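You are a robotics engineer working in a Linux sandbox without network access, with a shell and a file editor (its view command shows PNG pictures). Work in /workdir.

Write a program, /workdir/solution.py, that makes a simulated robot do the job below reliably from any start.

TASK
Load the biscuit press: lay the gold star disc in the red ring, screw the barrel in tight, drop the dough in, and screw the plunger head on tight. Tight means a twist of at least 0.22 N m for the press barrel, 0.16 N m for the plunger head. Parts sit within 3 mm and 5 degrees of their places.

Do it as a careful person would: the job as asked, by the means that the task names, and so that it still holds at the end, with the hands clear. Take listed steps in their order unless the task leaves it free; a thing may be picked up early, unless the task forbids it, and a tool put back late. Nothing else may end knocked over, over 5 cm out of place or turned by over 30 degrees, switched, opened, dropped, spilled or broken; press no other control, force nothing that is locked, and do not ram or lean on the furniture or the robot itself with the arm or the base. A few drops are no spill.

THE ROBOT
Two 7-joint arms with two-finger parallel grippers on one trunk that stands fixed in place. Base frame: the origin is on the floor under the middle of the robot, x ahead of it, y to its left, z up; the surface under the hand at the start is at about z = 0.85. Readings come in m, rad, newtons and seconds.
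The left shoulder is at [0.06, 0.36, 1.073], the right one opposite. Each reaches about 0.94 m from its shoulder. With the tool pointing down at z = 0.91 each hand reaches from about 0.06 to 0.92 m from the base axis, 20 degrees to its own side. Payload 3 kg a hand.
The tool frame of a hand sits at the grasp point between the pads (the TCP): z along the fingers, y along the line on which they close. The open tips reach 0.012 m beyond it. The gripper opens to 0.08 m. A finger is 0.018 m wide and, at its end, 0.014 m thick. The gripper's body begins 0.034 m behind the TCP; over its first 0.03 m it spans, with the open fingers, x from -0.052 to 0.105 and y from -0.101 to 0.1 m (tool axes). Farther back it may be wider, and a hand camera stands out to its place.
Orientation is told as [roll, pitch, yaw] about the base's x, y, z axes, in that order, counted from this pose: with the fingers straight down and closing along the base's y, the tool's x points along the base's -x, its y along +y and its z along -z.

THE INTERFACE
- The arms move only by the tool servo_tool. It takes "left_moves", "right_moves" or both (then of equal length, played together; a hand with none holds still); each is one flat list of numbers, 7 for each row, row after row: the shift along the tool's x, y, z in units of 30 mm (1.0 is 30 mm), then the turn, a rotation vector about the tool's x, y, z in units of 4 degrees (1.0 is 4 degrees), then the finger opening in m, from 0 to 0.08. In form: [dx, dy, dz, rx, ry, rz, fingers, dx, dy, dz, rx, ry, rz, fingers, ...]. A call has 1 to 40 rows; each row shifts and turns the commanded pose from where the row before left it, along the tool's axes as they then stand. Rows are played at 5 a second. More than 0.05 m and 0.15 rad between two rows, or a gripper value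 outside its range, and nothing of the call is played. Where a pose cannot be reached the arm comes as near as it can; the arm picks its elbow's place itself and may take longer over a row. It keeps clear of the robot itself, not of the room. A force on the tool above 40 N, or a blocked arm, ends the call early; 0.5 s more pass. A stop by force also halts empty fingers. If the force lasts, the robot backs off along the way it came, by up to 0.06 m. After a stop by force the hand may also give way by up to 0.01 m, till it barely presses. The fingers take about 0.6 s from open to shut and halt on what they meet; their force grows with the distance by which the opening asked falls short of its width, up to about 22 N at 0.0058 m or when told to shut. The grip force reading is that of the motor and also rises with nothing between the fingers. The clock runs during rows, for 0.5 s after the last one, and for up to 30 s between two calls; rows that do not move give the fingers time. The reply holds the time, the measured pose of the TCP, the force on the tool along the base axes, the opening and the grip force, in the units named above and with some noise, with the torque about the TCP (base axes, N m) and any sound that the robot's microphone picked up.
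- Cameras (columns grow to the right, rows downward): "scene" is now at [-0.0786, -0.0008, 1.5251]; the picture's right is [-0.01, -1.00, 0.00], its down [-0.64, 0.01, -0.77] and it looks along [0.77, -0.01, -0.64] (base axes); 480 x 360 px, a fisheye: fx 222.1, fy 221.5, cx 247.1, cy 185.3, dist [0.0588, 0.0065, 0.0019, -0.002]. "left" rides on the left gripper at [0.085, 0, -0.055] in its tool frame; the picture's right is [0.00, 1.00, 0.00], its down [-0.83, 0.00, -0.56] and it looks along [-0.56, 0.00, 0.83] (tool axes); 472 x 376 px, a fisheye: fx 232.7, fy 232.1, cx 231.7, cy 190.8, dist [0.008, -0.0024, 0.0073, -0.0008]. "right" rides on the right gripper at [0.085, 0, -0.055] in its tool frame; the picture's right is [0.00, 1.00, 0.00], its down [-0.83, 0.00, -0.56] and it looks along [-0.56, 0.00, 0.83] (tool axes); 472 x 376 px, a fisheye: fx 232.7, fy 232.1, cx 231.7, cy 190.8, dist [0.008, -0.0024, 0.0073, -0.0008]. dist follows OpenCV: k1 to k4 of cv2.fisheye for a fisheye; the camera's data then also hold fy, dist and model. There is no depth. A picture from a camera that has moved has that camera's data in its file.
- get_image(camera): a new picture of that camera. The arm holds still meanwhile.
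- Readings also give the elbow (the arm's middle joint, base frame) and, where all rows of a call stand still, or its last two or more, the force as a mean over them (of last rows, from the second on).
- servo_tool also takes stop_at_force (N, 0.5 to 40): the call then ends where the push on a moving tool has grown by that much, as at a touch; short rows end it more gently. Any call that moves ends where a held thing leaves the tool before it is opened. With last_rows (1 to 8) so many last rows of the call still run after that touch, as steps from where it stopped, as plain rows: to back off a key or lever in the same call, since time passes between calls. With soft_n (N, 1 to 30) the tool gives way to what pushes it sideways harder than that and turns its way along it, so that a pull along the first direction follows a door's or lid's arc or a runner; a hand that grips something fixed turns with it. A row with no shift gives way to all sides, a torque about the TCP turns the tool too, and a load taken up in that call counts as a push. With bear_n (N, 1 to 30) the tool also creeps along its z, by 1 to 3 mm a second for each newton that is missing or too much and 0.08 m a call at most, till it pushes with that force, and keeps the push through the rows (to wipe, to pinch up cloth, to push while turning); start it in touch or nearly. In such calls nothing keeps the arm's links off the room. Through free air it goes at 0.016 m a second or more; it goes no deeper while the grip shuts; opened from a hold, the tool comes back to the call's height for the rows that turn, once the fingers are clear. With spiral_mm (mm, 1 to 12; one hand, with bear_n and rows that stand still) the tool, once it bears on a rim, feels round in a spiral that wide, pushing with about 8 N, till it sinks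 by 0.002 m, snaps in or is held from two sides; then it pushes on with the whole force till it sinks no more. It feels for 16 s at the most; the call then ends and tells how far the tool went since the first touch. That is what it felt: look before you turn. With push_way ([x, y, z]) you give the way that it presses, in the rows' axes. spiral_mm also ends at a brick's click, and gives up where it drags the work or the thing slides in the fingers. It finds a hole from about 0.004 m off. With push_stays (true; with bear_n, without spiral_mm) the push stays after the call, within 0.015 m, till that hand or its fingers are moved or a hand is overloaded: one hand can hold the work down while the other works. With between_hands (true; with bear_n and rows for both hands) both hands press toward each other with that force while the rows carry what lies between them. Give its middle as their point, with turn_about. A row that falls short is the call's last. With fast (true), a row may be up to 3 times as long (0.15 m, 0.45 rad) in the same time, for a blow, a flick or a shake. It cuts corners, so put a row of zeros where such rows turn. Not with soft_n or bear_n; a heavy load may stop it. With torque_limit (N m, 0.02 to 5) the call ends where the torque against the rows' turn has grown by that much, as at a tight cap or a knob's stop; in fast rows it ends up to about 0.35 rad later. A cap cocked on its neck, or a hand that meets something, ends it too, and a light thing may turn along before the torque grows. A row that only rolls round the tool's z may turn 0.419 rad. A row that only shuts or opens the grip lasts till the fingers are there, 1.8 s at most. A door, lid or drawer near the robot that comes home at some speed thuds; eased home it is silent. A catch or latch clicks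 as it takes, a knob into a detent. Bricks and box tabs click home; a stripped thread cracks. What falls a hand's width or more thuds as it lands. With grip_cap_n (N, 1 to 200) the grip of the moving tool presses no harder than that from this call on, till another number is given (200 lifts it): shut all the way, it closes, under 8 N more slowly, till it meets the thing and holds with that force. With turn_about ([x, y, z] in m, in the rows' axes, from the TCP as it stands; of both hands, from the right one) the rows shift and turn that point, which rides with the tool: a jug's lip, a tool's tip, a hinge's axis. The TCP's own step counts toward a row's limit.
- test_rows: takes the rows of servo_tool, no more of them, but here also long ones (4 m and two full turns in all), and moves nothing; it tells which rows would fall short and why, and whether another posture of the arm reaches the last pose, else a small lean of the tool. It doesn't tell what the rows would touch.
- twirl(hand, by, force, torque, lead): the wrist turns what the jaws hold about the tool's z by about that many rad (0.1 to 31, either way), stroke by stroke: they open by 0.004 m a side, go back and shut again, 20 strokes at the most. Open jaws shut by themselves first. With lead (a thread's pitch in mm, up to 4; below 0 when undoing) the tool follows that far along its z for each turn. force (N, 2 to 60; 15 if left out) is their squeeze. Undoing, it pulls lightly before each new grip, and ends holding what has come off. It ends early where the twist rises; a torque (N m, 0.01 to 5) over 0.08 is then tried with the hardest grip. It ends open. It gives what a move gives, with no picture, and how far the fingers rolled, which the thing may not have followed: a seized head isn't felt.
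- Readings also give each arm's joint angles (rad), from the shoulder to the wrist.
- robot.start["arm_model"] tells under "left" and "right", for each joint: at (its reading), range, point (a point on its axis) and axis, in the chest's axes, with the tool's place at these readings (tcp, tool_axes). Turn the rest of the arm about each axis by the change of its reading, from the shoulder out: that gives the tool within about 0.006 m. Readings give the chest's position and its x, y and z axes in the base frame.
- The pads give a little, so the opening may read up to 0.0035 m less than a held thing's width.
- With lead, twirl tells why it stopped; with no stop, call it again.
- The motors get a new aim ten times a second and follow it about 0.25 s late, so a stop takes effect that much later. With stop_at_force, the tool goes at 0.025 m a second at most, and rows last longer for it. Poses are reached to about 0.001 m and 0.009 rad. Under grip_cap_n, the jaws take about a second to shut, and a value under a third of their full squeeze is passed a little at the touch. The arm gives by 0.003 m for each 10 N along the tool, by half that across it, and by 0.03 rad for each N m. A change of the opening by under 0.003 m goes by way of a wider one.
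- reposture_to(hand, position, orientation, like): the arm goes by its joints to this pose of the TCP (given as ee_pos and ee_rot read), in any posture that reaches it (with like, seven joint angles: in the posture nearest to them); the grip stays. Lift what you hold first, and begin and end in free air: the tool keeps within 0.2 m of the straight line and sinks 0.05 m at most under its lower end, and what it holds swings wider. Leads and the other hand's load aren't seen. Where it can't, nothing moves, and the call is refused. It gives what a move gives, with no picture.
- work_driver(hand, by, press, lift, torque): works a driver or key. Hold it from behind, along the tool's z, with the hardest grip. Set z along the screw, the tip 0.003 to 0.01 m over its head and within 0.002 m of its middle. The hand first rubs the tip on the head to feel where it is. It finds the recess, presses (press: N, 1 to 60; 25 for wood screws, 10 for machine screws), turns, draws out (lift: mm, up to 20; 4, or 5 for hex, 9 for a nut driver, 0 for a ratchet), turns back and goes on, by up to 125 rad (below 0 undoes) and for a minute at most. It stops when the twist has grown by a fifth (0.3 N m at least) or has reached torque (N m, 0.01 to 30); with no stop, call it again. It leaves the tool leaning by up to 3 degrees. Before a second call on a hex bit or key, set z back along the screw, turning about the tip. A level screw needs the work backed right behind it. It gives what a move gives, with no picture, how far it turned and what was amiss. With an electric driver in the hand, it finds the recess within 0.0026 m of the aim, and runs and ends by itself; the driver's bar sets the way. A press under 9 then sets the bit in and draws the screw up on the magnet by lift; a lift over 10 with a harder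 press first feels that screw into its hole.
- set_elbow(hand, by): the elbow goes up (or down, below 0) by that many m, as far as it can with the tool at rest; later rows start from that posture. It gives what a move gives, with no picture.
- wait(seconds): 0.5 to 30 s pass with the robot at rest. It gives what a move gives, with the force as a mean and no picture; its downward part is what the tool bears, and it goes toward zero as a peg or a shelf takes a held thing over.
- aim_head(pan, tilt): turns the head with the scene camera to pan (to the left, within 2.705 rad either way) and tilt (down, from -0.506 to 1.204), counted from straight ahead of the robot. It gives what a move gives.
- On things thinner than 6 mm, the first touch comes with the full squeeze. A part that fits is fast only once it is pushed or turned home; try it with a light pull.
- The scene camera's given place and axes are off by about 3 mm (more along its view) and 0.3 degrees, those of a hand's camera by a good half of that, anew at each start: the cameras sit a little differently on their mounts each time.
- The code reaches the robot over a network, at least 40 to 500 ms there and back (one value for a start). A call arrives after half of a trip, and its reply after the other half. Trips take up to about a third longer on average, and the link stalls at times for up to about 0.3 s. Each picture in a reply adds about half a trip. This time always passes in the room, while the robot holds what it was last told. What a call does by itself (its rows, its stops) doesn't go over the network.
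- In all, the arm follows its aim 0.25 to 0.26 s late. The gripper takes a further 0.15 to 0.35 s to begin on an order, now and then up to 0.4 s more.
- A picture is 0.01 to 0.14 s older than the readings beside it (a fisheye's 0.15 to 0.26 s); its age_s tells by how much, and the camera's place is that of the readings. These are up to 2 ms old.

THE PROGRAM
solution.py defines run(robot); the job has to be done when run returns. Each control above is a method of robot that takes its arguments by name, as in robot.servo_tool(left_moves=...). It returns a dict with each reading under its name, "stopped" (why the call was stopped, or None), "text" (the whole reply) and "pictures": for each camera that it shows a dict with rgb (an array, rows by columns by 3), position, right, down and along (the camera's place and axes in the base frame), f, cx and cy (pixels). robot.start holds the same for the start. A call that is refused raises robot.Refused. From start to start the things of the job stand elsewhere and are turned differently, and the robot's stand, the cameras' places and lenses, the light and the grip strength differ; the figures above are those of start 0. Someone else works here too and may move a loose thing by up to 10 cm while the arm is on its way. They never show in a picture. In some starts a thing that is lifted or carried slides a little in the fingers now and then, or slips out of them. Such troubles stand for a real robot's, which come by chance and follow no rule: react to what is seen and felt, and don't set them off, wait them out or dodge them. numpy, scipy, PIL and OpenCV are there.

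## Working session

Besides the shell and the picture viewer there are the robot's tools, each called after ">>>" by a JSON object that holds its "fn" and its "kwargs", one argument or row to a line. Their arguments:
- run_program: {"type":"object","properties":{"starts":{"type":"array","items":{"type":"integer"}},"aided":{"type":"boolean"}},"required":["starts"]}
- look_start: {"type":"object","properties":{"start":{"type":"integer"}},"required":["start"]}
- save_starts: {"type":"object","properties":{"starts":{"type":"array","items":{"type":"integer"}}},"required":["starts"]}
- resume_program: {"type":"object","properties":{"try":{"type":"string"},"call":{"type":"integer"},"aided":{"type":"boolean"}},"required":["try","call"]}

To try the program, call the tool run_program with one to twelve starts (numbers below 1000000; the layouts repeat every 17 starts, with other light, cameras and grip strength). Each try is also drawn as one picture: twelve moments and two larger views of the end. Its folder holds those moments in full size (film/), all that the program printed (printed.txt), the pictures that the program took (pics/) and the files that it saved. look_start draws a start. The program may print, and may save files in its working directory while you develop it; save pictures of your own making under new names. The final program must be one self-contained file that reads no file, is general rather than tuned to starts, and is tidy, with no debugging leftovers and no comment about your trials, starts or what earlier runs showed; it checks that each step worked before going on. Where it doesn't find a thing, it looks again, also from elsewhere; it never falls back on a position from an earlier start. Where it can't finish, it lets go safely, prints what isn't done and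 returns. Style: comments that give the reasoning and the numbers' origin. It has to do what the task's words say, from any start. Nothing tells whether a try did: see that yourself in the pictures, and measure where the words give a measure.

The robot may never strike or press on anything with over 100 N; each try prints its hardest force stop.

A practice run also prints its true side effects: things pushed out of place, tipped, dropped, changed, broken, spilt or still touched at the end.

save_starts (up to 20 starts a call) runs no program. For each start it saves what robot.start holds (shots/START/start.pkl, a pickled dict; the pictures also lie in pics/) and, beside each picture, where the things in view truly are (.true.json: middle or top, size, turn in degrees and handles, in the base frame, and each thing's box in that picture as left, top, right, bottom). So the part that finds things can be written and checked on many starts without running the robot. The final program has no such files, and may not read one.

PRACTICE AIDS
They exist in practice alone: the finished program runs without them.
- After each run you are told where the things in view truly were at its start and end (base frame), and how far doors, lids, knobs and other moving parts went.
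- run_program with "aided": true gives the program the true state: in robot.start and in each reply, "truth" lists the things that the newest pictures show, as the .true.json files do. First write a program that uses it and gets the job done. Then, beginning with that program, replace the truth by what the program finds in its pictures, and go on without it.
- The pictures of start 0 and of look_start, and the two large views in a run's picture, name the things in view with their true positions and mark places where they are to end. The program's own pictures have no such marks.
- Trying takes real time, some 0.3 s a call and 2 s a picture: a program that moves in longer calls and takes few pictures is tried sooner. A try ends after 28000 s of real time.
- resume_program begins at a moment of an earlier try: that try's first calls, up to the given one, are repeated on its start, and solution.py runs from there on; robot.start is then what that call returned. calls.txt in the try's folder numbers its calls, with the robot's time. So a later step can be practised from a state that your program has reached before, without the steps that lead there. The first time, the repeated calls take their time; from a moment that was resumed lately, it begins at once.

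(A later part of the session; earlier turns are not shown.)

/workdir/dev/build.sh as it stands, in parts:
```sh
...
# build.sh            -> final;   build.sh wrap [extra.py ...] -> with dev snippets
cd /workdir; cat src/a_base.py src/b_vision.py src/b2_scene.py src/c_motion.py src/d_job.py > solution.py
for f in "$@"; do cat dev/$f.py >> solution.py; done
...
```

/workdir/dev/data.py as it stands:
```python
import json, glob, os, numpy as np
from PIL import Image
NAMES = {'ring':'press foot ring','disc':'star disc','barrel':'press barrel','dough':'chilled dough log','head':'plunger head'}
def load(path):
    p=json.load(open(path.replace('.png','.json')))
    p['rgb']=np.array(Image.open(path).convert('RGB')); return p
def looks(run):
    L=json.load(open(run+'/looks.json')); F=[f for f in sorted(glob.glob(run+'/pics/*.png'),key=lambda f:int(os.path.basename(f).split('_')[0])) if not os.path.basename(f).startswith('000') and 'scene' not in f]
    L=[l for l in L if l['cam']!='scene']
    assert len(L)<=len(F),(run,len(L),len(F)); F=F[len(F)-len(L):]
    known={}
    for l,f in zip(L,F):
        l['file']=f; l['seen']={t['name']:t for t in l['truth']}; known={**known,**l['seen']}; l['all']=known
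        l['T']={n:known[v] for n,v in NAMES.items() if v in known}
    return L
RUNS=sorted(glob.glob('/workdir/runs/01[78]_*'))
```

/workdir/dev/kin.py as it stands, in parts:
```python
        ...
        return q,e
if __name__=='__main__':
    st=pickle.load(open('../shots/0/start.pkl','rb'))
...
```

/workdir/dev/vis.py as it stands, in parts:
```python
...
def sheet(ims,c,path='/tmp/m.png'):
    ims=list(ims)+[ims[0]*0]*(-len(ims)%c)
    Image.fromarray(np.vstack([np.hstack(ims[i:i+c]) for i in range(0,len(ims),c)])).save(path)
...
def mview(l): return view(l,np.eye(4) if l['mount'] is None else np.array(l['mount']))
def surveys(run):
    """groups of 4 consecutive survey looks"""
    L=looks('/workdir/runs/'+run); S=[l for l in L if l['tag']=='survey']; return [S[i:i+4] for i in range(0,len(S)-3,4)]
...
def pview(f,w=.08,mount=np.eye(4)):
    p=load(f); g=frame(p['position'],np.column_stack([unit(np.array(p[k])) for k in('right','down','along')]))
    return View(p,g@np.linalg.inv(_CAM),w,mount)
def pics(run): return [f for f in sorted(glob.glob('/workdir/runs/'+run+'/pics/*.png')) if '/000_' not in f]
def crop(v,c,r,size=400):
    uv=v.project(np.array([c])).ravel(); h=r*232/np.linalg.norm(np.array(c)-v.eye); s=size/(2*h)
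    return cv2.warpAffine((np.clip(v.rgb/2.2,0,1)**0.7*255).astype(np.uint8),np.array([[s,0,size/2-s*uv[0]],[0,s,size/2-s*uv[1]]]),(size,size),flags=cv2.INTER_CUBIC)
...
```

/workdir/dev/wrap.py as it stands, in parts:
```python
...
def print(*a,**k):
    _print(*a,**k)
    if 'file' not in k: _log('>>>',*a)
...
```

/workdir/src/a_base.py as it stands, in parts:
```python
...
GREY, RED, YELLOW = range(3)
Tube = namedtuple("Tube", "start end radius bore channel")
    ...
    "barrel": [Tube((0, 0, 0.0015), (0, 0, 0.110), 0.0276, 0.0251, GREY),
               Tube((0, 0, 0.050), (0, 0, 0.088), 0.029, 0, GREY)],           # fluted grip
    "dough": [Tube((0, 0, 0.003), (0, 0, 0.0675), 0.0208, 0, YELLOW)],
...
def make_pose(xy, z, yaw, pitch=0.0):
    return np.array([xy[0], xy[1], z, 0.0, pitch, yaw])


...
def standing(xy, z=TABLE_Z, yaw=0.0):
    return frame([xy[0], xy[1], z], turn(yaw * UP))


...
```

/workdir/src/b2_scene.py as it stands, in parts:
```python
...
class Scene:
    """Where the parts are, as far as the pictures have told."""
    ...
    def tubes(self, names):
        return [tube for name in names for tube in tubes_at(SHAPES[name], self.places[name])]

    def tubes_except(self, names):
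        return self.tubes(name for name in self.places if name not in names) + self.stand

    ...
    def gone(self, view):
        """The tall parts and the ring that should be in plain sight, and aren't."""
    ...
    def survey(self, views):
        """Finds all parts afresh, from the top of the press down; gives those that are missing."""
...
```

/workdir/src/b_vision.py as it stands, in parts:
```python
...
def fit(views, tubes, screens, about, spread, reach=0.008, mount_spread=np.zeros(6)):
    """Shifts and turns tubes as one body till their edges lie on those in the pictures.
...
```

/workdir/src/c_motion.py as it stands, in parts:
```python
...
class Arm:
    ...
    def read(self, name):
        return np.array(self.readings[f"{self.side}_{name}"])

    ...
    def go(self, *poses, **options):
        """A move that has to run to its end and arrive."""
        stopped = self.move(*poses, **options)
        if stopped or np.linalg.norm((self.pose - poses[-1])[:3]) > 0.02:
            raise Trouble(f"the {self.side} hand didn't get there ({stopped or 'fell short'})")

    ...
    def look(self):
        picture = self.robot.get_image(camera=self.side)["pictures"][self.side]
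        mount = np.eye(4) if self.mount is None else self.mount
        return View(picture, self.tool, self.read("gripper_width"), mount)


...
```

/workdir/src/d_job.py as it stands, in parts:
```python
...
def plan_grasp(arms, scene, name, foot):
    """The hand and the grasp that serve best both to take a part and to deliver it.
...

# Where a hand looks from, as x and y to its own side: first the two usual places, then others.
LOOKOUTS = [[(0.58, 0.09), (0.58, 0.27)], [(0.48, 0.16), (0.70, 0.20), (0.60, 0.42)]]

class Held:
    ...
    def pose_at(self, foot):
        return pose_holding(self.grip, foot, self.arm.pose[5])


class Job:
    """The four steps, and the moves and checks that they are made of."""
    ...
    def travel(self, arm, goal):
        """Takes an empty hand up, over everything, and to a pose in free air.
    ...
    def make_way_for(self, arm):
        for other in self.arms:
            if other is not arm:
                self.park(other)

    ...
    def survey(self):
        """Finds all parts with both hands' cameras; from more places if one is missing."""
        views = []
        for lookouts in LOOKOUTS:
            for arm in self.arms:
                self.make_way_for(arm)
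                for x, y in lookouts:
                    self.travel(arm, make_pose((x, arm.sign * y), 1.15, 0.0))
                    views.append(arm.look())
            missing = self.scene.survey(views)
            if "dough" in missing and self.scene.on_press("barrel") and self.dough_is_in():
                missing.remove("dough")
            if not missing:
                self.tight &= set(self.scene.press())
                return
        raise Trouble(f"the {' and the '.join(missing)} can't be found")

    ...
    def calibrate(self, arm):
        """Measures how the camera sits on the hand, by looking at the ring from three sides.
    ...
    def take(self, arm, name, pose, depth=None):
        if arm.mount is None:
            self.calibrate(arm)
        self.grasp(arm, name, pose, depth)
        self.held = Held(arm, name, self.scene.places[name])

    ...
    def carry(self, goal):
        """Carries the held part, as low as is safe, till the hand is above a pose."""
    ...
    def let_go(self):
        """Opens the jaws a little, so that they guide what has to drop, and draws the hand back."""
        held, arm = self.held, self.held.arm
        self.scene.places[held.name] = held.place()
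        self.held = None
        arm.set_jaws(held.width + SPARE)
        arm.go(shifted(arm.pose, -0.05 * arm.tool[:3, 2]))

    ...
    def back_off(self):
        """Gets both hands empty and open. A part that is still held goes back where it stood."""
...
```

View /tmp/m.png

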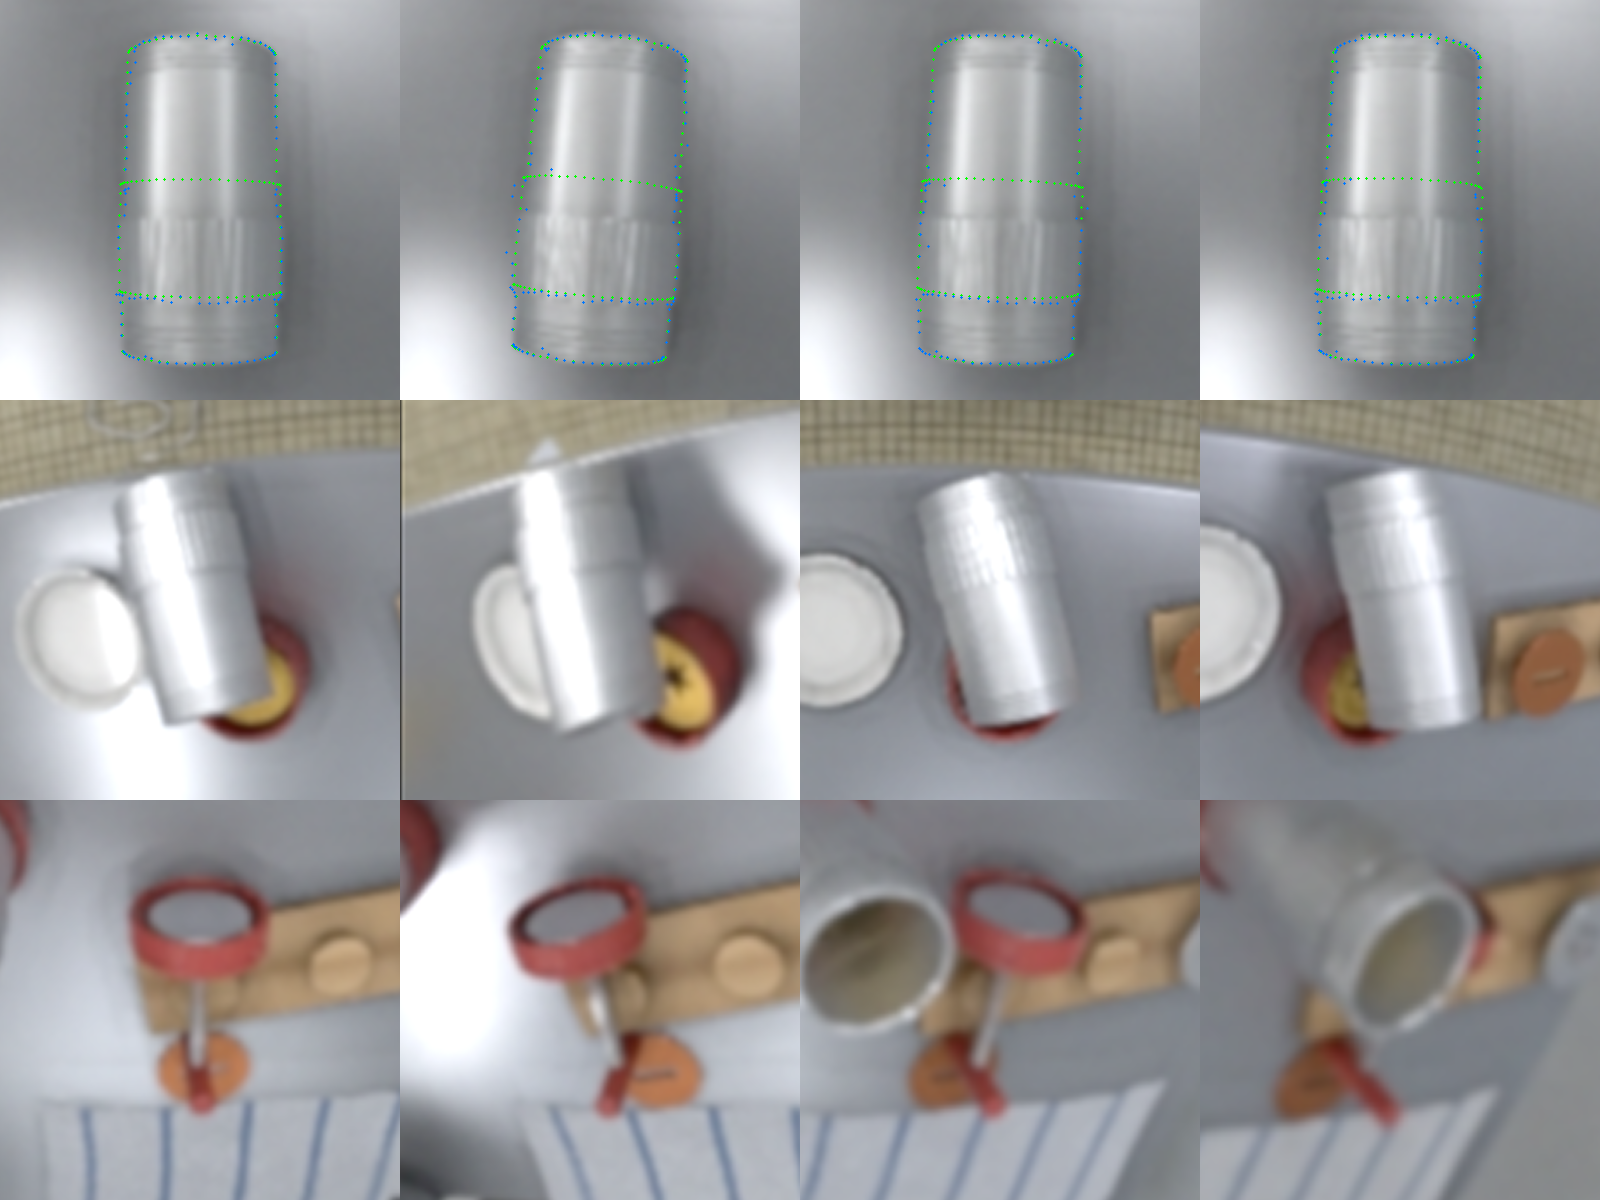

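```bash
cd /workdir/dev; cat > /tmp/a.py <<'E'
import sys; sys.path.insert(0,'/workdir/dev')
from vis import *
np.set_printoptions(precision=3)
def sp(run): P=pics(run); P.sort(key=lambda f:int(f.split('/')[-1].split('_')[0])); return P
P=sp('037_start119'); sc=Scene(); S=[f for f in P if 129<=int(f.split('/')[-1][:3])<=137]
V=[pview(f) for f in S]; print(sc.survey(V)); p=sc.places['barrel']
for n in (125,146,167,184):
    v=pview('/workdir/runs/037_start119/pics/%d_right.png'%n)
    f=fit([v],sc.tubes(['barrel']),sc.tubes_except(['barrel']),p,[.003,.003,0,0,0,0]); print(n,sc.gone(v),f.support)
# fallen / odd parts in logged surveys
for r in sorted(glob.glob('/workdir/runs/*/looks.json')):
    run=r.split('/')[-2]
    try: SS=surveys(run)
    except Exception as e: continue
    last=None
    for k,s in enumerate(SS):
        o=[(n,t['tilt'],t['centre']) for n,t in s[3]['T'].items() if (t['tilt'] or 0)>5 or (n=='disc' and t['centre'][2]<.86)]
        if o and o!=last: print(run,k,o)
        last=o
E
python /tmp/a.py
```

```text
[]
125 [] 0.3230307536187098
146 ['barrel'] 0.2899121683028275
167 [] 0.34364993806329697
184 [] 0.3704235318948888
023_start27 3 [('dough', 90, [0.609, 0.001, 0.871])]
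023_start27 12 [('dough', 90, [0.609, 0.001, 0.871]), ('head', 108, [0.523, -0.391, 0.871])]
026_start34 2 [('barrel', 90, [0.661, 0.002, 0.878])]
026_start35 2 [('disc', 26, [0.696, 0.202, 0.863])]
026_start37 2 [('disc', 0, [0.67, 0.097, 0.851])]
026_start41 5 [('head', 108, [0.82, -0.192, 0.871])]
027_start44 2 [('disc', 23, [0.676, 0.017, 0.872])]
027_start46 3 [('dough', 90, [0.704, 0.1, 0.871])]
027_start46 4 [('dough', 90, [0.698, 0.04, 0.871])]
027_start46 5 [('dough', 90, [0.701, 0.038, 0.871])]
027_start47 3 [('head', 108, [0.737, -0.042, 0.871])]
027_start47 4 [('head', 108, [0.74, -0.114, 0.871])]
031_start44 0 [('disc', 24, [0.676, 0.018, 0.872])]
032_start44 0 [('disc', 24, [0.676, 0.018, 0.872])]
033_start44 0 [('disc', 24, [0.676, 0.018, 0.872])]
033_start44 1 [('disc', 23, [0.684, 0.021, 0.872])]
034_start44 0 [('disc', 24, [0.676, 0.018, 0.872])]
```

```bash
cd /workdir; python - <<'E'
import re
def sub(f,a,b,n=1):
    s=open(f).read(); assert s.count(a)==n,(f,a,s.count(a)); open(f,'w').write(s.replace(a,b))
sub('src/a_base.py','Tube((0, 0, 0.050), (0, 0, 0.088), 0.029, 0, GREY)','Tube((0, 0, 0.060), (0, 0, 0.089), 0.029, 0, GREY)')
sub('src/d_job.py','''# Where a hand looks from, as x and y to its own side: first the two usual places, then others.
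LOOKOUTS = [[(0.58, 0.09), (0.58, 0.27)], [(0.48, 0.16), (0.70, 0.20), (0.60, 0.42)]]''',
'''# Where a hand looks from, as x, y and yaw to its own side: first from the two usual places, then
# from behind, from the side and from nearer by, to see what one thing hides of another.
LOOKOUTS = [[(0.58, 0.09, 0), (0.58, 0.27, 0)],
            [(0.70, 0.15, -2.7), (0.60, 0.42, -1.6), (0.46, 0.16, 0)]]''')
sub('src/d_job.py','''                for x, y in lookouts:
                    self.travel(arm, make_pose((x, arm.sign * y), 1.15, 0.0))''','''                for x, y, yaw in lookouts:
                    self.travel(arm, make_pose((x, arm.sign * y), 1.15, arm.sign * yaw))''')
E
cat > dev/x_drop.py <<'E'

# ======== dev: makes a mess - drops parts near/over clutter, then records both rounds of lookouts ========
def _mess(self):
    self.survey()
    for arm in self.arms: self.calibrate(arm)
    rng=np.random.default_rng(int(1e6*abs(self.scene.stand[0].start[:2].sum())))
    T=_S['truth']; dish=np.array(T['dough dish']['centre'][:2]); st=np.array(T['disc stand']['centre'][:2]); ring=self.scene.places['ring'][:2,3]
    names=list(rng.permutation(['barrel','dough','head']))
    spots=[dish+rng.normal(0,.025,2)+[.01,0], st+rng.normal(0,.03,2)*[1,1.5], ring+rng.normal(0,.03,2)]
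    for n,xy in zip(names,spots):
        try:
            arm,pose=plan_grasp(self.arms,self.scene,n,np.r_[xy,.93]); self.take(arm,n,pose)
            goal=self.held.pose_at(np.r_[xy,.9+rng.uniform(0,.05)]); self.carry(goal)
            goal=arm.pose+np.r_[0,0,0,rng.normal(0,.15,2),0]; arm.go(goal); self.let_go()
            self.scene.places[n]=standing(xy)
        except self.mishaps as t: print('skip',n,t); self.back_off()
    for lookouts in LOOKOUTS:
        for arm in self.arms:
            self.make_way_for(arm)
            for x,y,yaw in lookouts:
                self.travel(arm, make_pose((x, arm.sign * y), 1.15, arm.sign*yaw)); _mess_look(arm)
    for n in names: t=T[_NAMES[n]]; print(n,t['centre'],'tilt',t['tilt'])
    self.scene.inside|={'disc','dough'}; self.tight|={'barrel','head'}
def _mess_look(arm): arm.look()
Job.work=_mess
E
dev/build.sh wrap x_drop; cd dev; python t_held.py barrel | awk '{print $1,$2,$3,$4}' | head -3;  python t_held.py barrel | cut -c1-8,23-200 | head -40
```

```text
1642 solution.py
_start20 g0 -0.2 0.6
_start22 g0 -0.2 0.5
_start25 g0 1.2 0.1
_start206 [  1.0   0.1  -0.6  -0.3  -0.0] foot  0.9 [  0.0   0.1   0.4  -0.1   0.5] foot  0.8 [  0.2   0.1   0.2  -0.1   0.5] foot  1.0 
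_start225 [ -0.6  -0.0   0.3   0.3  -0.3] foot -1.1 [ -0.7   0.0   0.4   0.5   0.1] foot -0.6 [ -0.7   0.1   0.2   0.5   0.2] foot -0.3 
_start251 [ -0.7   0.0   1.4  -0.5   1.6] foot  1.7 [ -1.3  -0.1   0.9  -0.1   0.3] foot -0.8 [ -1.2  -0.1   0.9  -0.0   0.4] foot -0.6 
_start275 [ -0.0  -0.2  -0.0   0.6  -0.0] foot -0.0 [  0.3  -0.2  -0.1   0.2   0.1] foot  0.4 [  2.4  -0.7  -1.8  -0.1  -0.8] foot  1.1 
_start252 [ -0.4   0.1   1.0  -0.5   1.0] foot  1.2 [ -1.1   0.1   0.8   0.0   0.2] foot -0.9 [ -0.9   0.1   0.5   0.1   0.1] foot -0.7 
_start271 [ -0.2  -0.1   0.2   0.5   0.1] foot -0.1 [  0.0  -0.2   0.4   0.1   0.3] foot  0.5 [  1.3  -0.5  -0.8  -0.3  -0.3] foot  0.8 
_start284 [ -0.3  -0.0   0.1  -0.1  -0.1] foot -0.5 [ -0.3  -0.1   0.4  -0.0   0.0] foot -0.2 [ -0.3  -0.1   0.5  -0.1   0.1] foot -0.3 
_start291 [  2.3  -0.5  -2.5  -0.2  -2.0] foot -0.8 [  2.2  -0.5  -1.9  -0.4  -0.9] foot  0.8 [  0.7  -0.1  -0.8  -0.0  -0.1] foot  0.6 
_start305 [  0.2  -0.0   0.8  -0.5   1.1] foot  1.8 [ -0.6   0.1   0.8  -0.2   0.4] foot  0.0 [ -0.6   0.1   0.7  -0.1   0.6] foot  0.3 
_start336 [  0.1  -0.0   0.1   0.1   0.3] foot  0.5 [  0.2   0.2  -0.2   0.1   0.0] foot  0.2 [  0.2   0.2  -0.1   0.1   0.1] foot  0.3 
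_start412 [  0.1  -0.1  -0.3   0.2  -0.4] foot -0.6 [ -0.2   0.2  -0.0  -0.1   0.2] foot  0.1 [ -0.2   0.2   0.1  -0.1   0.2] foot  0.1 
_start423 [ -0.4  -0.0   0.4  -0.0   0.0] foot -0.4 [ -0.3  -0.0   0.4  -0.2   0.1] foot -0.2 [ -0.2  -0.0   0.4  -0.1   0.1] foot  0.0 
_start433 [  0.0  -0.2  -0.0   0.5   0.1] foot  0.2 [  0.1  -0.1   0.1   0.5   0.3] foot  0.5 [  0.2  -0.1   0.1   0.4   0.4] foot  0.8 
_start451 [ -0.5  -0.0   0.2   0.1  -0.3] foot -0.9 [ -0.2   0.1   0.1   0.0  -0.0] foot -0.3 [ -0.2   0.0   0.1   0.0  -0.0] foot -0.3 
_start463 [  0.6  -0.1  -0.5   0.3  -0.2] foot  0.3 [  0.8  -0.1  -0.3   0.1  -0.2] foot  0.5 [  1.5   0.1  -0.9   0.2  -0.5] foot  0.7 
_start477 [  0.5  -0.2   0.5  -1.6  -1.0] foot -1.1 [ -0.3   0.0   0.7  -0.1   0.1] foot -0.2 [ -0.2   0.1   0.6  -0.0   0.1] foot -0.0 
start1004 [  0.3   0.0  -0.2   0.0   0.2] foot  0.7 [  0.7   0.1  -0.3   0.1  -0.1] foot  0.5 [  0.8   0.0  -0.3   0.1  -0.2] foot  0.6 
start1017 [  5.9   1.8  -5.2   0.5  -3.0] foot  1.4 [ -0.1   0.3  -0.2   0.1   0.1] foot  0.0 [ -0.1   0.4  -0.3   0.2   0.2] foot  0.2 
start1022 [ -0.3  -0.0   0.3   0.2   0.0] foot -0.3 [ -0.1  -0.0   0.2   0.1   0.1] foot  0.0 [ -0.1  -0.1   0.2  -0.0   0.2] foot  0.2 
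start1033 [ -0.0   0.0  -0.1  -0.3  -0.2] foot -0.4 [  0.5   0.1  -0.4  -0.1  -0.2] foot  0.2 [  0.6   0.1  -0.4  -0.0  -0.2] foot  0.3 
start1043 [ -0.6  -0.1   0.3   0.4  -0.2] foot -0.9 [ -0.3  -0.1   0.3   0.2  -0.0] foot -0.4 [  0.1   0.1   0.1   0.5  -0.1] foot -0.1 
start1056 [  0.3   0.1  -0.5  -0.1  -0.3] foot -0.2 [  0.1  -0.1  -0.2   0.0   0.2] foot  0.3 [  0.1  -0.1  -0.1   0.0   0.3] foot  0.5 
start1067 [ -0.4  -0.1   0.5   0.4   0.2] foot -0.1 [ -0.1  -0.0   0.4   0.2   0.2] foot  0.2 [  0.1  -0.1   0.3   0.2   0.1] foot  0.4 
start1080 [  0.5  -0.2  -0.6   0.4  -0.4] foot -0.2 [  1.0  -0.1  -0.7   0.1   0.1] foot  1.2 [  0.9  -0.2  -0.6   0.2   0.2] foot  1.1 
start1098 [ -0.1  -0.1  -0.4   0.4  -0.7] foot -1.1 [  0.3   0.2  -0.4   0.2  -0.4] foot -0.3 [  0.4   0.2  -0.4   0.2  -0.2] foot  0.1 
start1102 [  0.3   0.0  -0.6  -0.1  -0.7] foot -0.8 [  0.4  -0.0  -0.4  -0.1  -0.4] foot -0.1 [  0.4   0.1  -0.4   0.0  -0.3] foot -0.1 
start1114 [  0.8  -0.1  -0.5   0.3   0.3] foot  1.2 [  0.9  -0.1  -0.3   0.3   0.3] foot  1.4 [  0.8   0.0  -0.2   0.1   0.4] foot  1.5 
start1126 [  0.4  -0.5   1.3  -0.4  -0.5] foot -0.4 [  0.2  -0.1   0.1   0.5   0.2] foot  0.6 [  0.3  -0.1   0.1   0.3   0.2] foot  0.7 
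start1139 [  0.1   0.0   0.4  -0.4   0.4] foot  0.7 [ -0.3  -0.1   0.4  -0.1  -0.0] foot -0.3 [ -0.2  -0.1   0.4  -0.1   0.0] foot -0.2 
start1143 [  0.2  -0.1  -0.3   0.4  -0.2] foot -0.1 [  0.4  -0.0  -0.3   0.4   0.1] foot  0.5 [  0.5  -0.0  -0.5   0.3   0.0] foot  0.6 
start1150 [ -1.6   0.6  -0.2  -0.7  -1.8] foot -4.4 [ -3.3   1.0   0.5   0.3   0.0] foot -3.3 [ -3.3   1.2   0.1   0.5   0.1] foot -3.1 
start1160 [  0.4   0.0  -0.4   0.2   0.1] foot  0.6 [  0.8  -0.1  -0.6   0.2  -0.1] foot  0.7 [  0.8  -0.0  -0.5   0.1   0.1] foot  0.9 
start1175 [  0.9   0.0  -0.9  -0.0  -0.3] foot  0.4 [  0.8   0.2  -0.7  -0.0   0.1] foot  0.9 [  0.8   0.1  -0.6  -0.1   0.2] foot  1.1 
start1181 [  1.0  -0.0  -0.8  -0.0  -0.2] foot  0.8 [  0.3   0.1   0.3  -0.2   0.5] foot  1.0 [  0.5   0.1   0.0  -0.1   0.5] foot  1.2 
start1202 [  0.2   0.0   0.2  -0.1   0.4] foot  0.9 [  0.1  -0.0  -0.0   0.0   0.1] foot  0.2 [  0.4  -0.0  -0.1  -0.0   0.0] foot  0.4 
start1217 [ -0.3  -0.1  -0.1   0.4  -0.7] foot -1.4 [  0.2  -0.1  -0.2   0.5  -0.1] foot  0.0 [  0.1  -0.0  -0.2   0.3   0.1] foot  0.2 
start1227 [  0.8  -0.1  -1.0   0.4  -0.6] foot -0.2 [  1.0  -0.3  -0.9   0.7  -0.2] foot  0.7 [  1.0  -0.3  -0.9   0.7  -0.1] foot  0.8 
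start1232 [  0.2   0.0  -0.0  -0.1   0.3] foot  0.6 [  0.5   0.0   0.1  -0.1   0.0] foot  0.6 [  0.6  -0.0   0.1  -0.1   0.0] foot  0.7 
```

>>> {"fn": "run_program", "kwargs": {
  "starts": [50,51,52,53,54,55,56,57,58,59],
  "aided": true
}}

```text
start 50: the program ran to its end; ended at 160 s after 76 calls; force stops 0; side effects: none; picture: runs/038_start50/film.png
truly, at the start (base frame, m): press foot ring middle [0.758, 0.043, 0.863], turned 5.0 degrees; star disc middle [0.662, 0.267, 0.873], turned -87.0 degrees; chilled dough log middle [0.569, 0.205, 0.885], turned -27.0 degrees; press barrel middle [0.618, 0.1, 0.905], turned -52.0 degrees; plunger head middle [0.779, -0.127, 0.902], turned -61.0 degrees; flower disc middle [0.658, 0.339, 0.873], turned -87.0 degrees; disc stand middle [0.662, 0.267, 0.861], turned -87.0 degrees; ribbon disc middle [0.666, 0.195, 0.873], turned -87.0 degrees; dough dish middle [0.618, -0.035, 0.857], turned -90.0 degrees; pastry brush middle [0.92, -0.35, 0.855], turned -78.0 degrees; tapered steel bowl middle [0.96, -0.03, 0.88], turned -90.0 degrees; drying cloth middle [0.952, 0.238, 0.851]
truly, at the end (base frame, m): press foot ring middle [0.758, 0.043, 0.863], turned 5.0 degrees; star disc middle [0.662, 0.267, 0.873], turned -87.0 degrees; chilled dough log middle [0.553, 0.225, 0.885], turned -26.0 degrees; press barrel middle [0.618, 0.1, 0.905], turned -52.0 degrees; plunger head middle [0.653, 0.007, 0.911], turned -57.0 degrees; flower disc middle [0.658, 0.339, 0.873], turned -87.0 degrees; disc stand middle [0.662, 0.267, 0.861], turned -87.0 degrees; ribbon disc middle [0.666, 0.195, 0.873], turned -87.0 degrees
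skip barrel the dough isn't where it was
head [0.653, 0.007, 0.911] tilt 23
dough [0.553, 0.225, 0.885] tilt 0
barrel [0.618, 0.1, 0.905] tilt 0

start 51: the program ran to its end; ended at 193 s after 88 calls; force stops 0; side effects: none; picture: runs/038_start51/film.png
truly, at the start (base frame, m): press foot ring middle [0.621, 0.069, 0.863], turned -72.0 degrees; star disc middle [0.644, 0.274, 0.873], turned -89.0 degrees; chilled dough log middle [0.717, -0.154, 0.885], turned -179.0 degrees; press barrel middle [0.559, -0.193, 0.905], turned -160.0 degrees; plunger head middle [0.746, -0.034, 0.902], turned 75.0 degrees; ribbon disc middle [0.645, 0.202, 0.873], turned -89.0 degrees; dough dish middle [0.568, -0.035, 0.857], turned -90.0 degrees; disc stand middle [0.644, 0.274, 0.861], turned -89.0 degrees; flower disc middle [0.643, 0.346, 0.873], turned -89.0 degrees; drying cloth middle [0.902, 0.239, 0.851]
truly, at the end (base frame, m): press foot ring middle [0.62, 0.069, 0.863], turned -73.0 degrees; star disc middle [0.649, 0.247, 0.87], turned -81.0 degrees; chilled dough log middle [0.554, -0.041, 0.889], turned -179.0 degrees; press barrel middle [0.794, 0.302, 0.878], turned -28.0 degrees; plunger head middle [0.771, -0.019, 0.871], turned -82.0 degrees; flower disc middle [0.66, 0.325, 0.87], turned -102.0 degrees; disc stand middle [0.644, 0.274, 0.861], turned -89.0 degrees; ribbon disc middle [0.645, 0.198, 0.873], turned -90.0 degrees
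dough [0.554, -0.041, 0.889] tilt 0
barrel [0.794, 0.302, 0.878] tilt 90
head [0.771, -0.019, 0.871] tilt 108

start 52: the program ran to its end; ended at 182 s after 77 calls; force stops 0; side effects: none; picture: runs/038_start52/film.png
truly, at the start (base frame, m): press foot ring middle [0.751, 0.005, 0.863], turned 150.0 degrees; star disc middle [0.732, 0.207, 0.873], turned -89.0 degrees; chilled dough log middle [0.563, -0.04, 0.885], turned 102.0 degrees; press barrel middle [0.621, 0.038, 0.905], turned -18.0 degrees; plunger head middle [0.727, -0.207, 0.902], turned -158.0 degrees; flower disc middle [0.731, 0.279, 0.873], turned -89.0 degrees; ribbon disc middle [0.734, 0.135, 0.873], turned -89.0 degrees; disc stand middle [0.732, 0.207, 0.861], turned -89.0 degrees; dough dish middle [0.618, -0.085, 0.857], turned -90.0 degrees
truly, at the end (base frame, m): press foot ring middle [0.751, 0.005, 0.863], turned 150.0 degrees; star disc middle [0.732, 0.207, 0.873], turned -89.0 degrees; chilled dough log middle [0.811, 0.226, 0.886], turned 101.0 degrees; press barrel middle [0.631, 0.126, 0.905], turned -19.0 degrees; plunger head middle [0.805, -0.061, 0.902], turned -161.0 degrees; flower disc middle [0.731, 0.279, 0.873], turned -89.0 degrees
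skip barrel the barrel isn't where it was
barrel [0.631, 0.126, 0.905] tilt 0
dough [0.811, 0.226, 0.886] tilt 2
head [0.805, -0.061, 0.902] tilt 0

start 53: the program ran to its end; ended at 142 s after 65 calls; force stops 0; side effects: none; picture: runs/038_start53/film.png
truly, at the start (base frame, m): press foot ring middle [0.644, -0.033, 0.863], turned -2.0 degrees; star disc middle [0.61, 0.159, 0.873], turned -76.0 degrees; chilled dough log middle [0.684, -0.371, 0.885], turned -58.0 degrees; press barrel middle [0.715, -0.122, 0.905], turned 127.0 degrees; plunger head middle [0.813, -0.298, 0.902], turned -112.0 degrees; ribbon disc middle [0.627, 0.089, 0.873], turned -76.0 degrees; disc stand middle [0.61, 0.159, 0.861], turned -76.0 degrees; flower disc middle [0.592, 0.229, 0.873], turned -76.0 degrees; dough dish middle [0.618, -0.135, 0.857], turned -90.0 degrees; drying cloth middle [0.952, 0.138, 0.851]
truly, at the end (base frame, m): press foot ring middle [0.644, -0.033, 0.863], turned -2.0 degrees; star disc middle [0.61, 0.159, 0.873], turned -76.0 degrees; chilled dough log middle [0.684, -0.371, 0.885], turned -58.0 degrees; press barrel middle [0.125, -0.177, 0.073], turned 91.0 degrees; plunger head middle [0.854, -0.255, 0.902], turned -110.0 degrees; flower disc middle [0.592, 0.229, 0.873], turned -76.0 degrees; disc stand middle [0.61, 0.159, 0.861], turned -76.0 degrees; dough dish middle [0.618, -0.135, 0.857], turned -90.0 degrees
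skip head the barrel isn't where it was
skip dough the head isn't where it was
barrel [0.125, -0.177, 0.073] tilt 90
head [0.854, -0.255, 0.902] tilt 0
dough [0.684, -0.371, 0.885] tilt 0

start 54: the program ran to its end; ended at 160 s after 65 calls; force stops 0; side effects: none; picture: runs/038_start54/film.png
truly, at the start (base frame, m): press foot ring middle [0.649, 0.037, 0.863], turned -63.0 degrees; star disc middle [0.712, 0.215, 0.873], turned -78.0 degrees; chilled dough log middle [0.744, -0.138, 0.885], turned 85.0 degrees; press barrel middle [0.717, -0.059, 0.905], turned -6.0 degrees; plunger head middle [0.591, 0.138, 0.902], turned 177.0 degrees; flower disc middle [0.697, 0.286, 0.873], turned -78.0 degrees; disc stand middle [0.712, 0.215, 0.861], turned -78.0 degrees; dough dish middle [0.618, -0.085, 0.857], turned -90.0 degrees; ribbon disc middle [0.728, 0.145, 0.873], turned -78.0 degrees
truly, at the end (base frame, m): press foot ring middle [0.652, 0.035, 0.863], turned -62.0 degrees; star disc middle [0.712, 0.215, 0.873], turned -78.0 degrees; chilled dough log middle [0.744, -0.138, 0.885], turned 85.0 degrees; press barrel middle [0.806, -0.042, 0.905], turned -6.0 degrees; plunger head middle [0.581, 0.192, 0.871], turned -148.0 degrees; flower disc middle [0.697, 0.286, 0.873], turned -78.0 degrees; disc stand middle [0.712, 0.215, 0.861], turned -78.0 degrees
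skip barrel the barrel isn't where it was
skip dough the barrel isn't where it was
barrel [0.806, -0.042, 0.905] tilt 0
dough [0.744, -0.138, 0.885] tilt 0
head [0.581, 0.192, 0.871] tilt 108

start 55: the program ran to its end; ended at 205 s after 78 calls; force stops 0; side effects: press barrel on the floor; picture: runs/038_start55/film.png
truly, at the start (base frame, m): press foot ring middle [0.659, -0.227, 0.863], turned 6.0 degrees; star disc middle [0.598, 0.186, 0.873], turned -75.0 degrees; chilled dough log middle [0.545, -0.049, 0.885], turned -133.0 degrees; press barrel middle [0.636, 0.02, 0.905], turned 68.0 degrees; plunger head middle [0.73, -0.02, 0.902], turned -168.0 degrees; ribbon disc middle [0.617, 0.117, 0.873], turned -75.0 degrees; flower disc middle [0.58, 0.256, 0.873], turned -75.0 degrees; disc stand middle [0.598, 0.186, 0.861], turned -75.0 degrees; dough dish middle [0.554, -0.116, 0.857], turned -85.0 degrees; pastry brush middle [0.87, -0.4, 0.855], turned -78.0 degrees
truly, at the end (base frame, m): press foot ring middle [0.659, -0.227, 0.863], turned 6.0 degrees; star disc middle [0.728, 0.25, 0.851], turned 107.0 degrees; chilled dough log middle [0.545, -0.048, 0.885], turned -134.0 degrees; press barrel middle [0.078, -0.301, 0.028], turned 93.0 degrees; plunger head middle [0.773, 0.144, 0.871], turned -59.0 degrees; flower disc middle [0.579, 0.256, 0.873], turned -75.0 degrees; disc stand middle [0.598, 0.186, 0.861], turned -75.0 degrees; dough dish middle [0.555, -0.113, 0.857], turned -78.0 degrees; ribbon disc middle [0.623, 0.112, 0.873], turned -58.0 degrees
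skip dough the barrel isn't where it was
barrel [0.078, -0.301, 0.028] tilt 90
head [0.773, 0.144, 0.871] tilt 107
dough [0.545, -0.048, 0.885] tilt 0

start 56: the program ran to its end; ended at 165 s after 72 calls; force stops 0; side effects: none; picture: runs/038_start56/film.png
truly, at the start (base frame, m): press foot ring middle [0.626, -0.08, 0.863], turned 53.0 degrees; star disc middle [0.599, 0.113, 0.873], turned -96.0 degrees; chilled dough log middle [0.499, 0.134, 0.885], turned 48.0 degrees; press barrel middle [0.67, -0.268, 0.905], turned 164.0 degrees; plunger head middle [0.52, -0.325, 0.902], turned 22.0 degrees; flower disc middle [0.607, 0.185, 0.873], turned -96.0 degrees; disc stand middle [0.599, 0.113, 0.861], turned -96.0 degrees; dough dish middle [0.518, -0.185, 0.857], turned -90.0 degrees; ribbon disc middle [0.591, 0.042, 0.873], turned -96.0 degrees; drying cloth middle [0.852, 0.088, 0.851]
truly, at the end (base frame, m): press foot ring middle [0.626, -0.08, 0.863], turned 53.0 degrees; star disc middle [0.599, 0.113, 0.873], turned -96.0 degrees; chilled dough log middle [0.513, 0.062, 0.885], turned 62.0 degrees; press barrel middle [0.7, -0.201, 0.905], turned 160.0 degrees; plunger head middle [0.52, -0.325, 0.902], turned 22.0 degrees; dough dish middle [0.518, -0.185, 0.857], turned -90.0 degrees; flower disc middle [0.607, 0.185, 0.873], turned -96.0 degrees
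skip dough the left hand didn't get there (stopped in row 13 (left hand): the held thing left the tool; the commanded pose is now the measured one)
skip head the dough isn't where it was
skip barrel the barrel isn't where it was
dough [0.513, 0.062, 0.885] tilt 0
head [0.52, -0.325, 0.902] tilt 0
barrel [0.7, -0.201, 0.905] tilt 0

start 57: the program ran to its end; ended at 139 s after 60 calls; force stops 0; side effects: none; picture: runs/038_start57/film.png
truly, at the start (base frame, m): press foot ring middle [0.626, -0.018, 0.863], turned 70.0 degrees; star disc middle [0.684, 0.149, 0.873], turned -85.0 degrees; chilled dough log middle [0.667, -0.225, 0.885], turned -83.0 degrees; press barrel middle [0.787, -0.143, 0.905], turned -21.0 degrees; plunger head middle [0.786, -0.265, 0.902], turned -156.0 degrees; flower disc middle [0.677, 0.221, 0.873], turned -85.0 degrees; disc stand middle [0.684, 0.149, 0.861], turned -85.0 degrees; ribbon disc middle [0.69, 0.077, 0.873], turned -85.0 degrees; dough dish middle [0.618, -0.135, 0.857], turned -90.0 degrees
truly, at the end (base frame, m): press foot ring middle [0.626, -0.018, 0.863], turned 70.0 degrees; star disc middle [0.684, 0.149, 0.873], turned -85.0 degrees; chilled dough log middle [0.667, -0.225, 0.885], turned -83.0 degrees; press barrel middle [0.756, -0.194, 0.905], turned -21.0 degrees; plunger head middle [0.786, -0.265, 0.902], turned -156.0 degrees; flower disc middle [0.677, 0.221, 0.873], turned -85.0 degrees; dough dish middle [0.618, -0.135, 0.857], turned -90.0 degrees
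skip barrel the barrel isn't where it was
skip head the barrel isn't where it was
skip dough the barrel isn't where it was
barrel [0.756, -0.194, 0.905] tilt 0
head [0.786, -0.265, 0.902] tilt 0
dough [0.667, -0.225, 0.885] tilt 0

start 58: the program ran to its end; ended at 178 s after 77 calls; force stops 0; side effects: press head was dropped, not set down; press dough was dropped, not set down; picture: runs/038_start58/film.png
truly, at the start (base frame, m): press foot ring middle [0.791, -0.072, 0.863], turned -15.0 degrees; star disc middle [0.668, 0.306, 0.873], turned -78.0 degrees; chilled dough log middle [0.842, 0.08, 0.885], turned 139.0 degrees; press barrel middle [0.711, 0.13, 0.905], turned 12.0 degrees; plunger head middle [0.723, -0.179, 0.902], turned -123.0 degrees; flower disc middle [0.653, 0.377, 0.873], turned -78.0 degrees; ribbon disc middle [0.683, 0.236, 0.873], turned -78.0 degrees; disc stand middle [0.668, 0.306, 0.861], turned -78.0 degrees; dough dish middle [0.668, 0.015, 0.857], turned -90.0 degrees
truly, at the end (base frame, m): press foot ring middle [0.794, -0.075, 0.863], turned -15.0 degrees; star disc middle [0.668, 0.306, 0.873], turned -78.0 degrees; chilled dough log middle [0.72, -0.023, 0.878], turned 105.0 degrees; press barrel middle [0.711, 0.13, 0.905], turned 12.0 degrees; plunger head middle [0.723, 0.014, 0.879], turned -92.0 degrees; flower disc middle [0.653, 0.377, 0.873], turned -78.0 degrees; disc stand middle [0.668, 0.306, 0.861], turned -78.0 degrees; ribbon disc middle [0.683, 0.236, 0.873], turned -78.0 degrees
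skip barrel the head isn't where it was
skip dough the left hand didn't get there (fell short)
head [0.723, 0.014, 0.879] tilt 100
barrel [0.711, 0.13, 0.905] tilt 0
dough [0.72, -0.023, 0.878] tilt 75

start 59: the program ran to its end; ended at 195 s after 92 calls; force stops 0; side effects: press dough was dropped, not set down; press head was dropped, not set down; picture: runs/038_start59/film.png
truly, at the start (base frame, m): press foot ring middle [0.698, -0.072, 0.863], turned -1.0 degrees; star disc middle [0.598, 0.162, 0.873], turned -99.0 degrees; chilled dough log middle [0.48, 0.173, 0.885], turned -133.0 degrees; press barrel middle [0.492, 0.071, 0.905], turned 142.0 degrees; plunger head middle [0.592, -0.251, 0.902], turned -20.0 degrees; flower disc middle [0.609, 0.233, 0.873], turned -99.0 degrees; disc stand middle [0.598, 0.162, 0.861], turned -99.0 degrees; ribbon disc middle [0.587, 0.091, 0.873], turned -99.0 degrees; dough dish middle [0.518, -0.035, 0.857], turned -90.0 degrees; drying cloth middle [0.852, 0.238, 0.851]; tapered steel bowl middle [0.86, -0.03, 0.88], turned -90.0 degrees
truly, at the end (base frame, m): press foot ring middle [0.695, -0.078, 0.863], turned -2.0 degrees; star disc middle [0.55, 0.207, 0.858], turned -76.0 degrees; chilled dough log middle [0.735, -0.021, 0.885], turned -119.0 degrees; press barrel middle [0.502, 0.036, 0.886], turned -147.0 degrees; plunger head middle [0.69, 0.046, 0.871], turned 6.0 degrees; flower disc middle [0.606, 0.235, 0.873], turned -99.0 degrees; disc stand middle [0.591, 0.165, 0.861], turned -99.0 degrees; ribbon disc middle [0.581, 0.093, 0.873], turned -100.0 degrees
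skip head the right hand didn't get there (fell short)
barrel [0.502, 0.036, 0.886] tilt 99
head [0.69, 0.046, 0.871] tilt 108
dough [0.735, -0.021, 0.885] tilt 0
```

```bash
cd /workdir/dev
cat > cases.py <<'E'
from vis import *
def sp(run): P=pics(run); P.sort(key=lambda f:int(f.split('/')[-1].split('_')[0])); return P
def cases():
    "(label, views, {name:(centre,tilt)})"
    tr=lambda l:{n:(np.array(t['centre']),t['tilt']) for n,t in l['T'].items()}
    for run,k in (('023_start27',12),('026_start34',2),('026_start35',2),('026_start37',2),('026_start41',5),('027_start46',3),('027_start47',3),('027_start47',4)):
        s=surveys(run)[k]; yield run[-7:],[mview(l) for l in s],tr(s[3])
    for r in sorted(glob.glob('/workdir/runs/038_*')):
        if r[-2:] in ('53','56','57'): continue
        L=looks(r)[-10:]; yield r[-7:],[mview(l) for l in L],tr(L[-1])
    A=np.array
    S=[f for f in sp('037_start119') if 129<=int(f.split('/')[-1][:3])<=137]
    yield '119',[pview(f) for f in S],{'barrel':(A([.583,-.365,.878]),90),'ring':(A([.621,.069,.863]),0),'disc':(A([.622,.069,.863]),0),'dough':(A([.717,-.154,.885]),0),'head':(A([.746,-.034,.902]),0)}
    S=[f for f in sp('037_start121') if 102<=int(f.split('/')[-1][:3])<=111]
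    yield '121',[pview(f) for f in S],{'barrel':(A([.589,-.044,.896]),110),'ring':(A([.645,-.033,.863]),0),'disc':(A([.643,-.033,.863]),0),'dough':(A([.684,-.371,.885]),0),'head':(A([.813,-.298,.902]),0)}
    yield '105',[pview(f) for f in sp('035_start105')[-10:-6]],{'head':(A([.724,.141,.883]),90)}
if __name__=='__main__':
    ims=[]
    for lab,V,T in cases():
        odd={n:t for n,t in T.items() if t[1]>3 or (n=='disc' and t[0][2]<.862) or (n=='dough' and .887<t[0][2]<.895)}
        print(lab,len(V),odd)
        if len(V)==10:
            for n,t in odd.items():
                v=min(V,key=lambda v:np.linalg.norm(v.eye+[.15,0,0]-t[0])); im=crop(v,t[0],.09,300).copy(); cv2.putText(im,lab+' '+n,(5,20),0,.6,(255,255,0),1); ims.append(im)
    sheet(ims,5)
E
python cases.py
```

```text
start27 4 {'dough': (array([0.61, 0.  , 0.87]), 90), 'head': (array([ 0.52, -0.39,  0.87]), 108)}
start34 4 {'barrel': (array([0.66, 0.  , 0.88]), 90)}
start35 4 {'disc': (array([0.7 , 0.2 , 0.86]), 26)}
start37 4 {'disc': (array([0.67, 0.1 , 0.85]), 0)}
start41 4 {'head': (array([ 0.82, -0.19,  0.87]), 108)}
start46 4 {'dough': (array([0.7 , 0.1 , 0.87]), 90)}
start47 4 {'head': (array([ 0.74, -0.04,  0.87]), 108)}
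start47 4 {'head': (array([ 0.74, -0.11,  0.87]), 108)}
start50 10 {'head': (array([0.65, 0.01, 0.91]), 23)}
start51 10 {'disc': (array([0.65, 0.25, 0.87]), 18), 'barrel': (array([0.79, 0.3 , 0.88]), 90), 'dough': (array([ 0.55, -0.04,  0.89]), 0), 'head': (array([ 0.77, -0.02,  0.87]), 108)}
start52 10 {}
start54 10 {'head': (array([0.58, 0.19, 0.87]), 108)}
start55 10 {'disc': (array([0.73, 0.25, 0.85]), 0), 'barrel': (array([ 0.08, -0.3 ,  0.03]), 90), 'head': (array([0.77, 0.14, 0.87]), 107)}
start58 10 {'dough': (array([ 0.72, -0.02,  0.88]), 75), 'head': (array([0.72, 0.01, 0.88]), 100)}
start59 10 {'disc': (array([0.55, 0.21, 0.86]), 14), 'barrel': (array([0.5 , 0.04, 0.89]), 99), 'head': (array([0.69, 0.05, 0.87]), 108)}
119 4 {'barrel': (array([ 0.58, -0.36,  0.88]), 90)}
121 4 {'barrel': (array([ 0.59, -0.04,  0.9 ]), 110)}
105 4 {'head': (array([0.72, 0.14, 0.88]), 90)}
```

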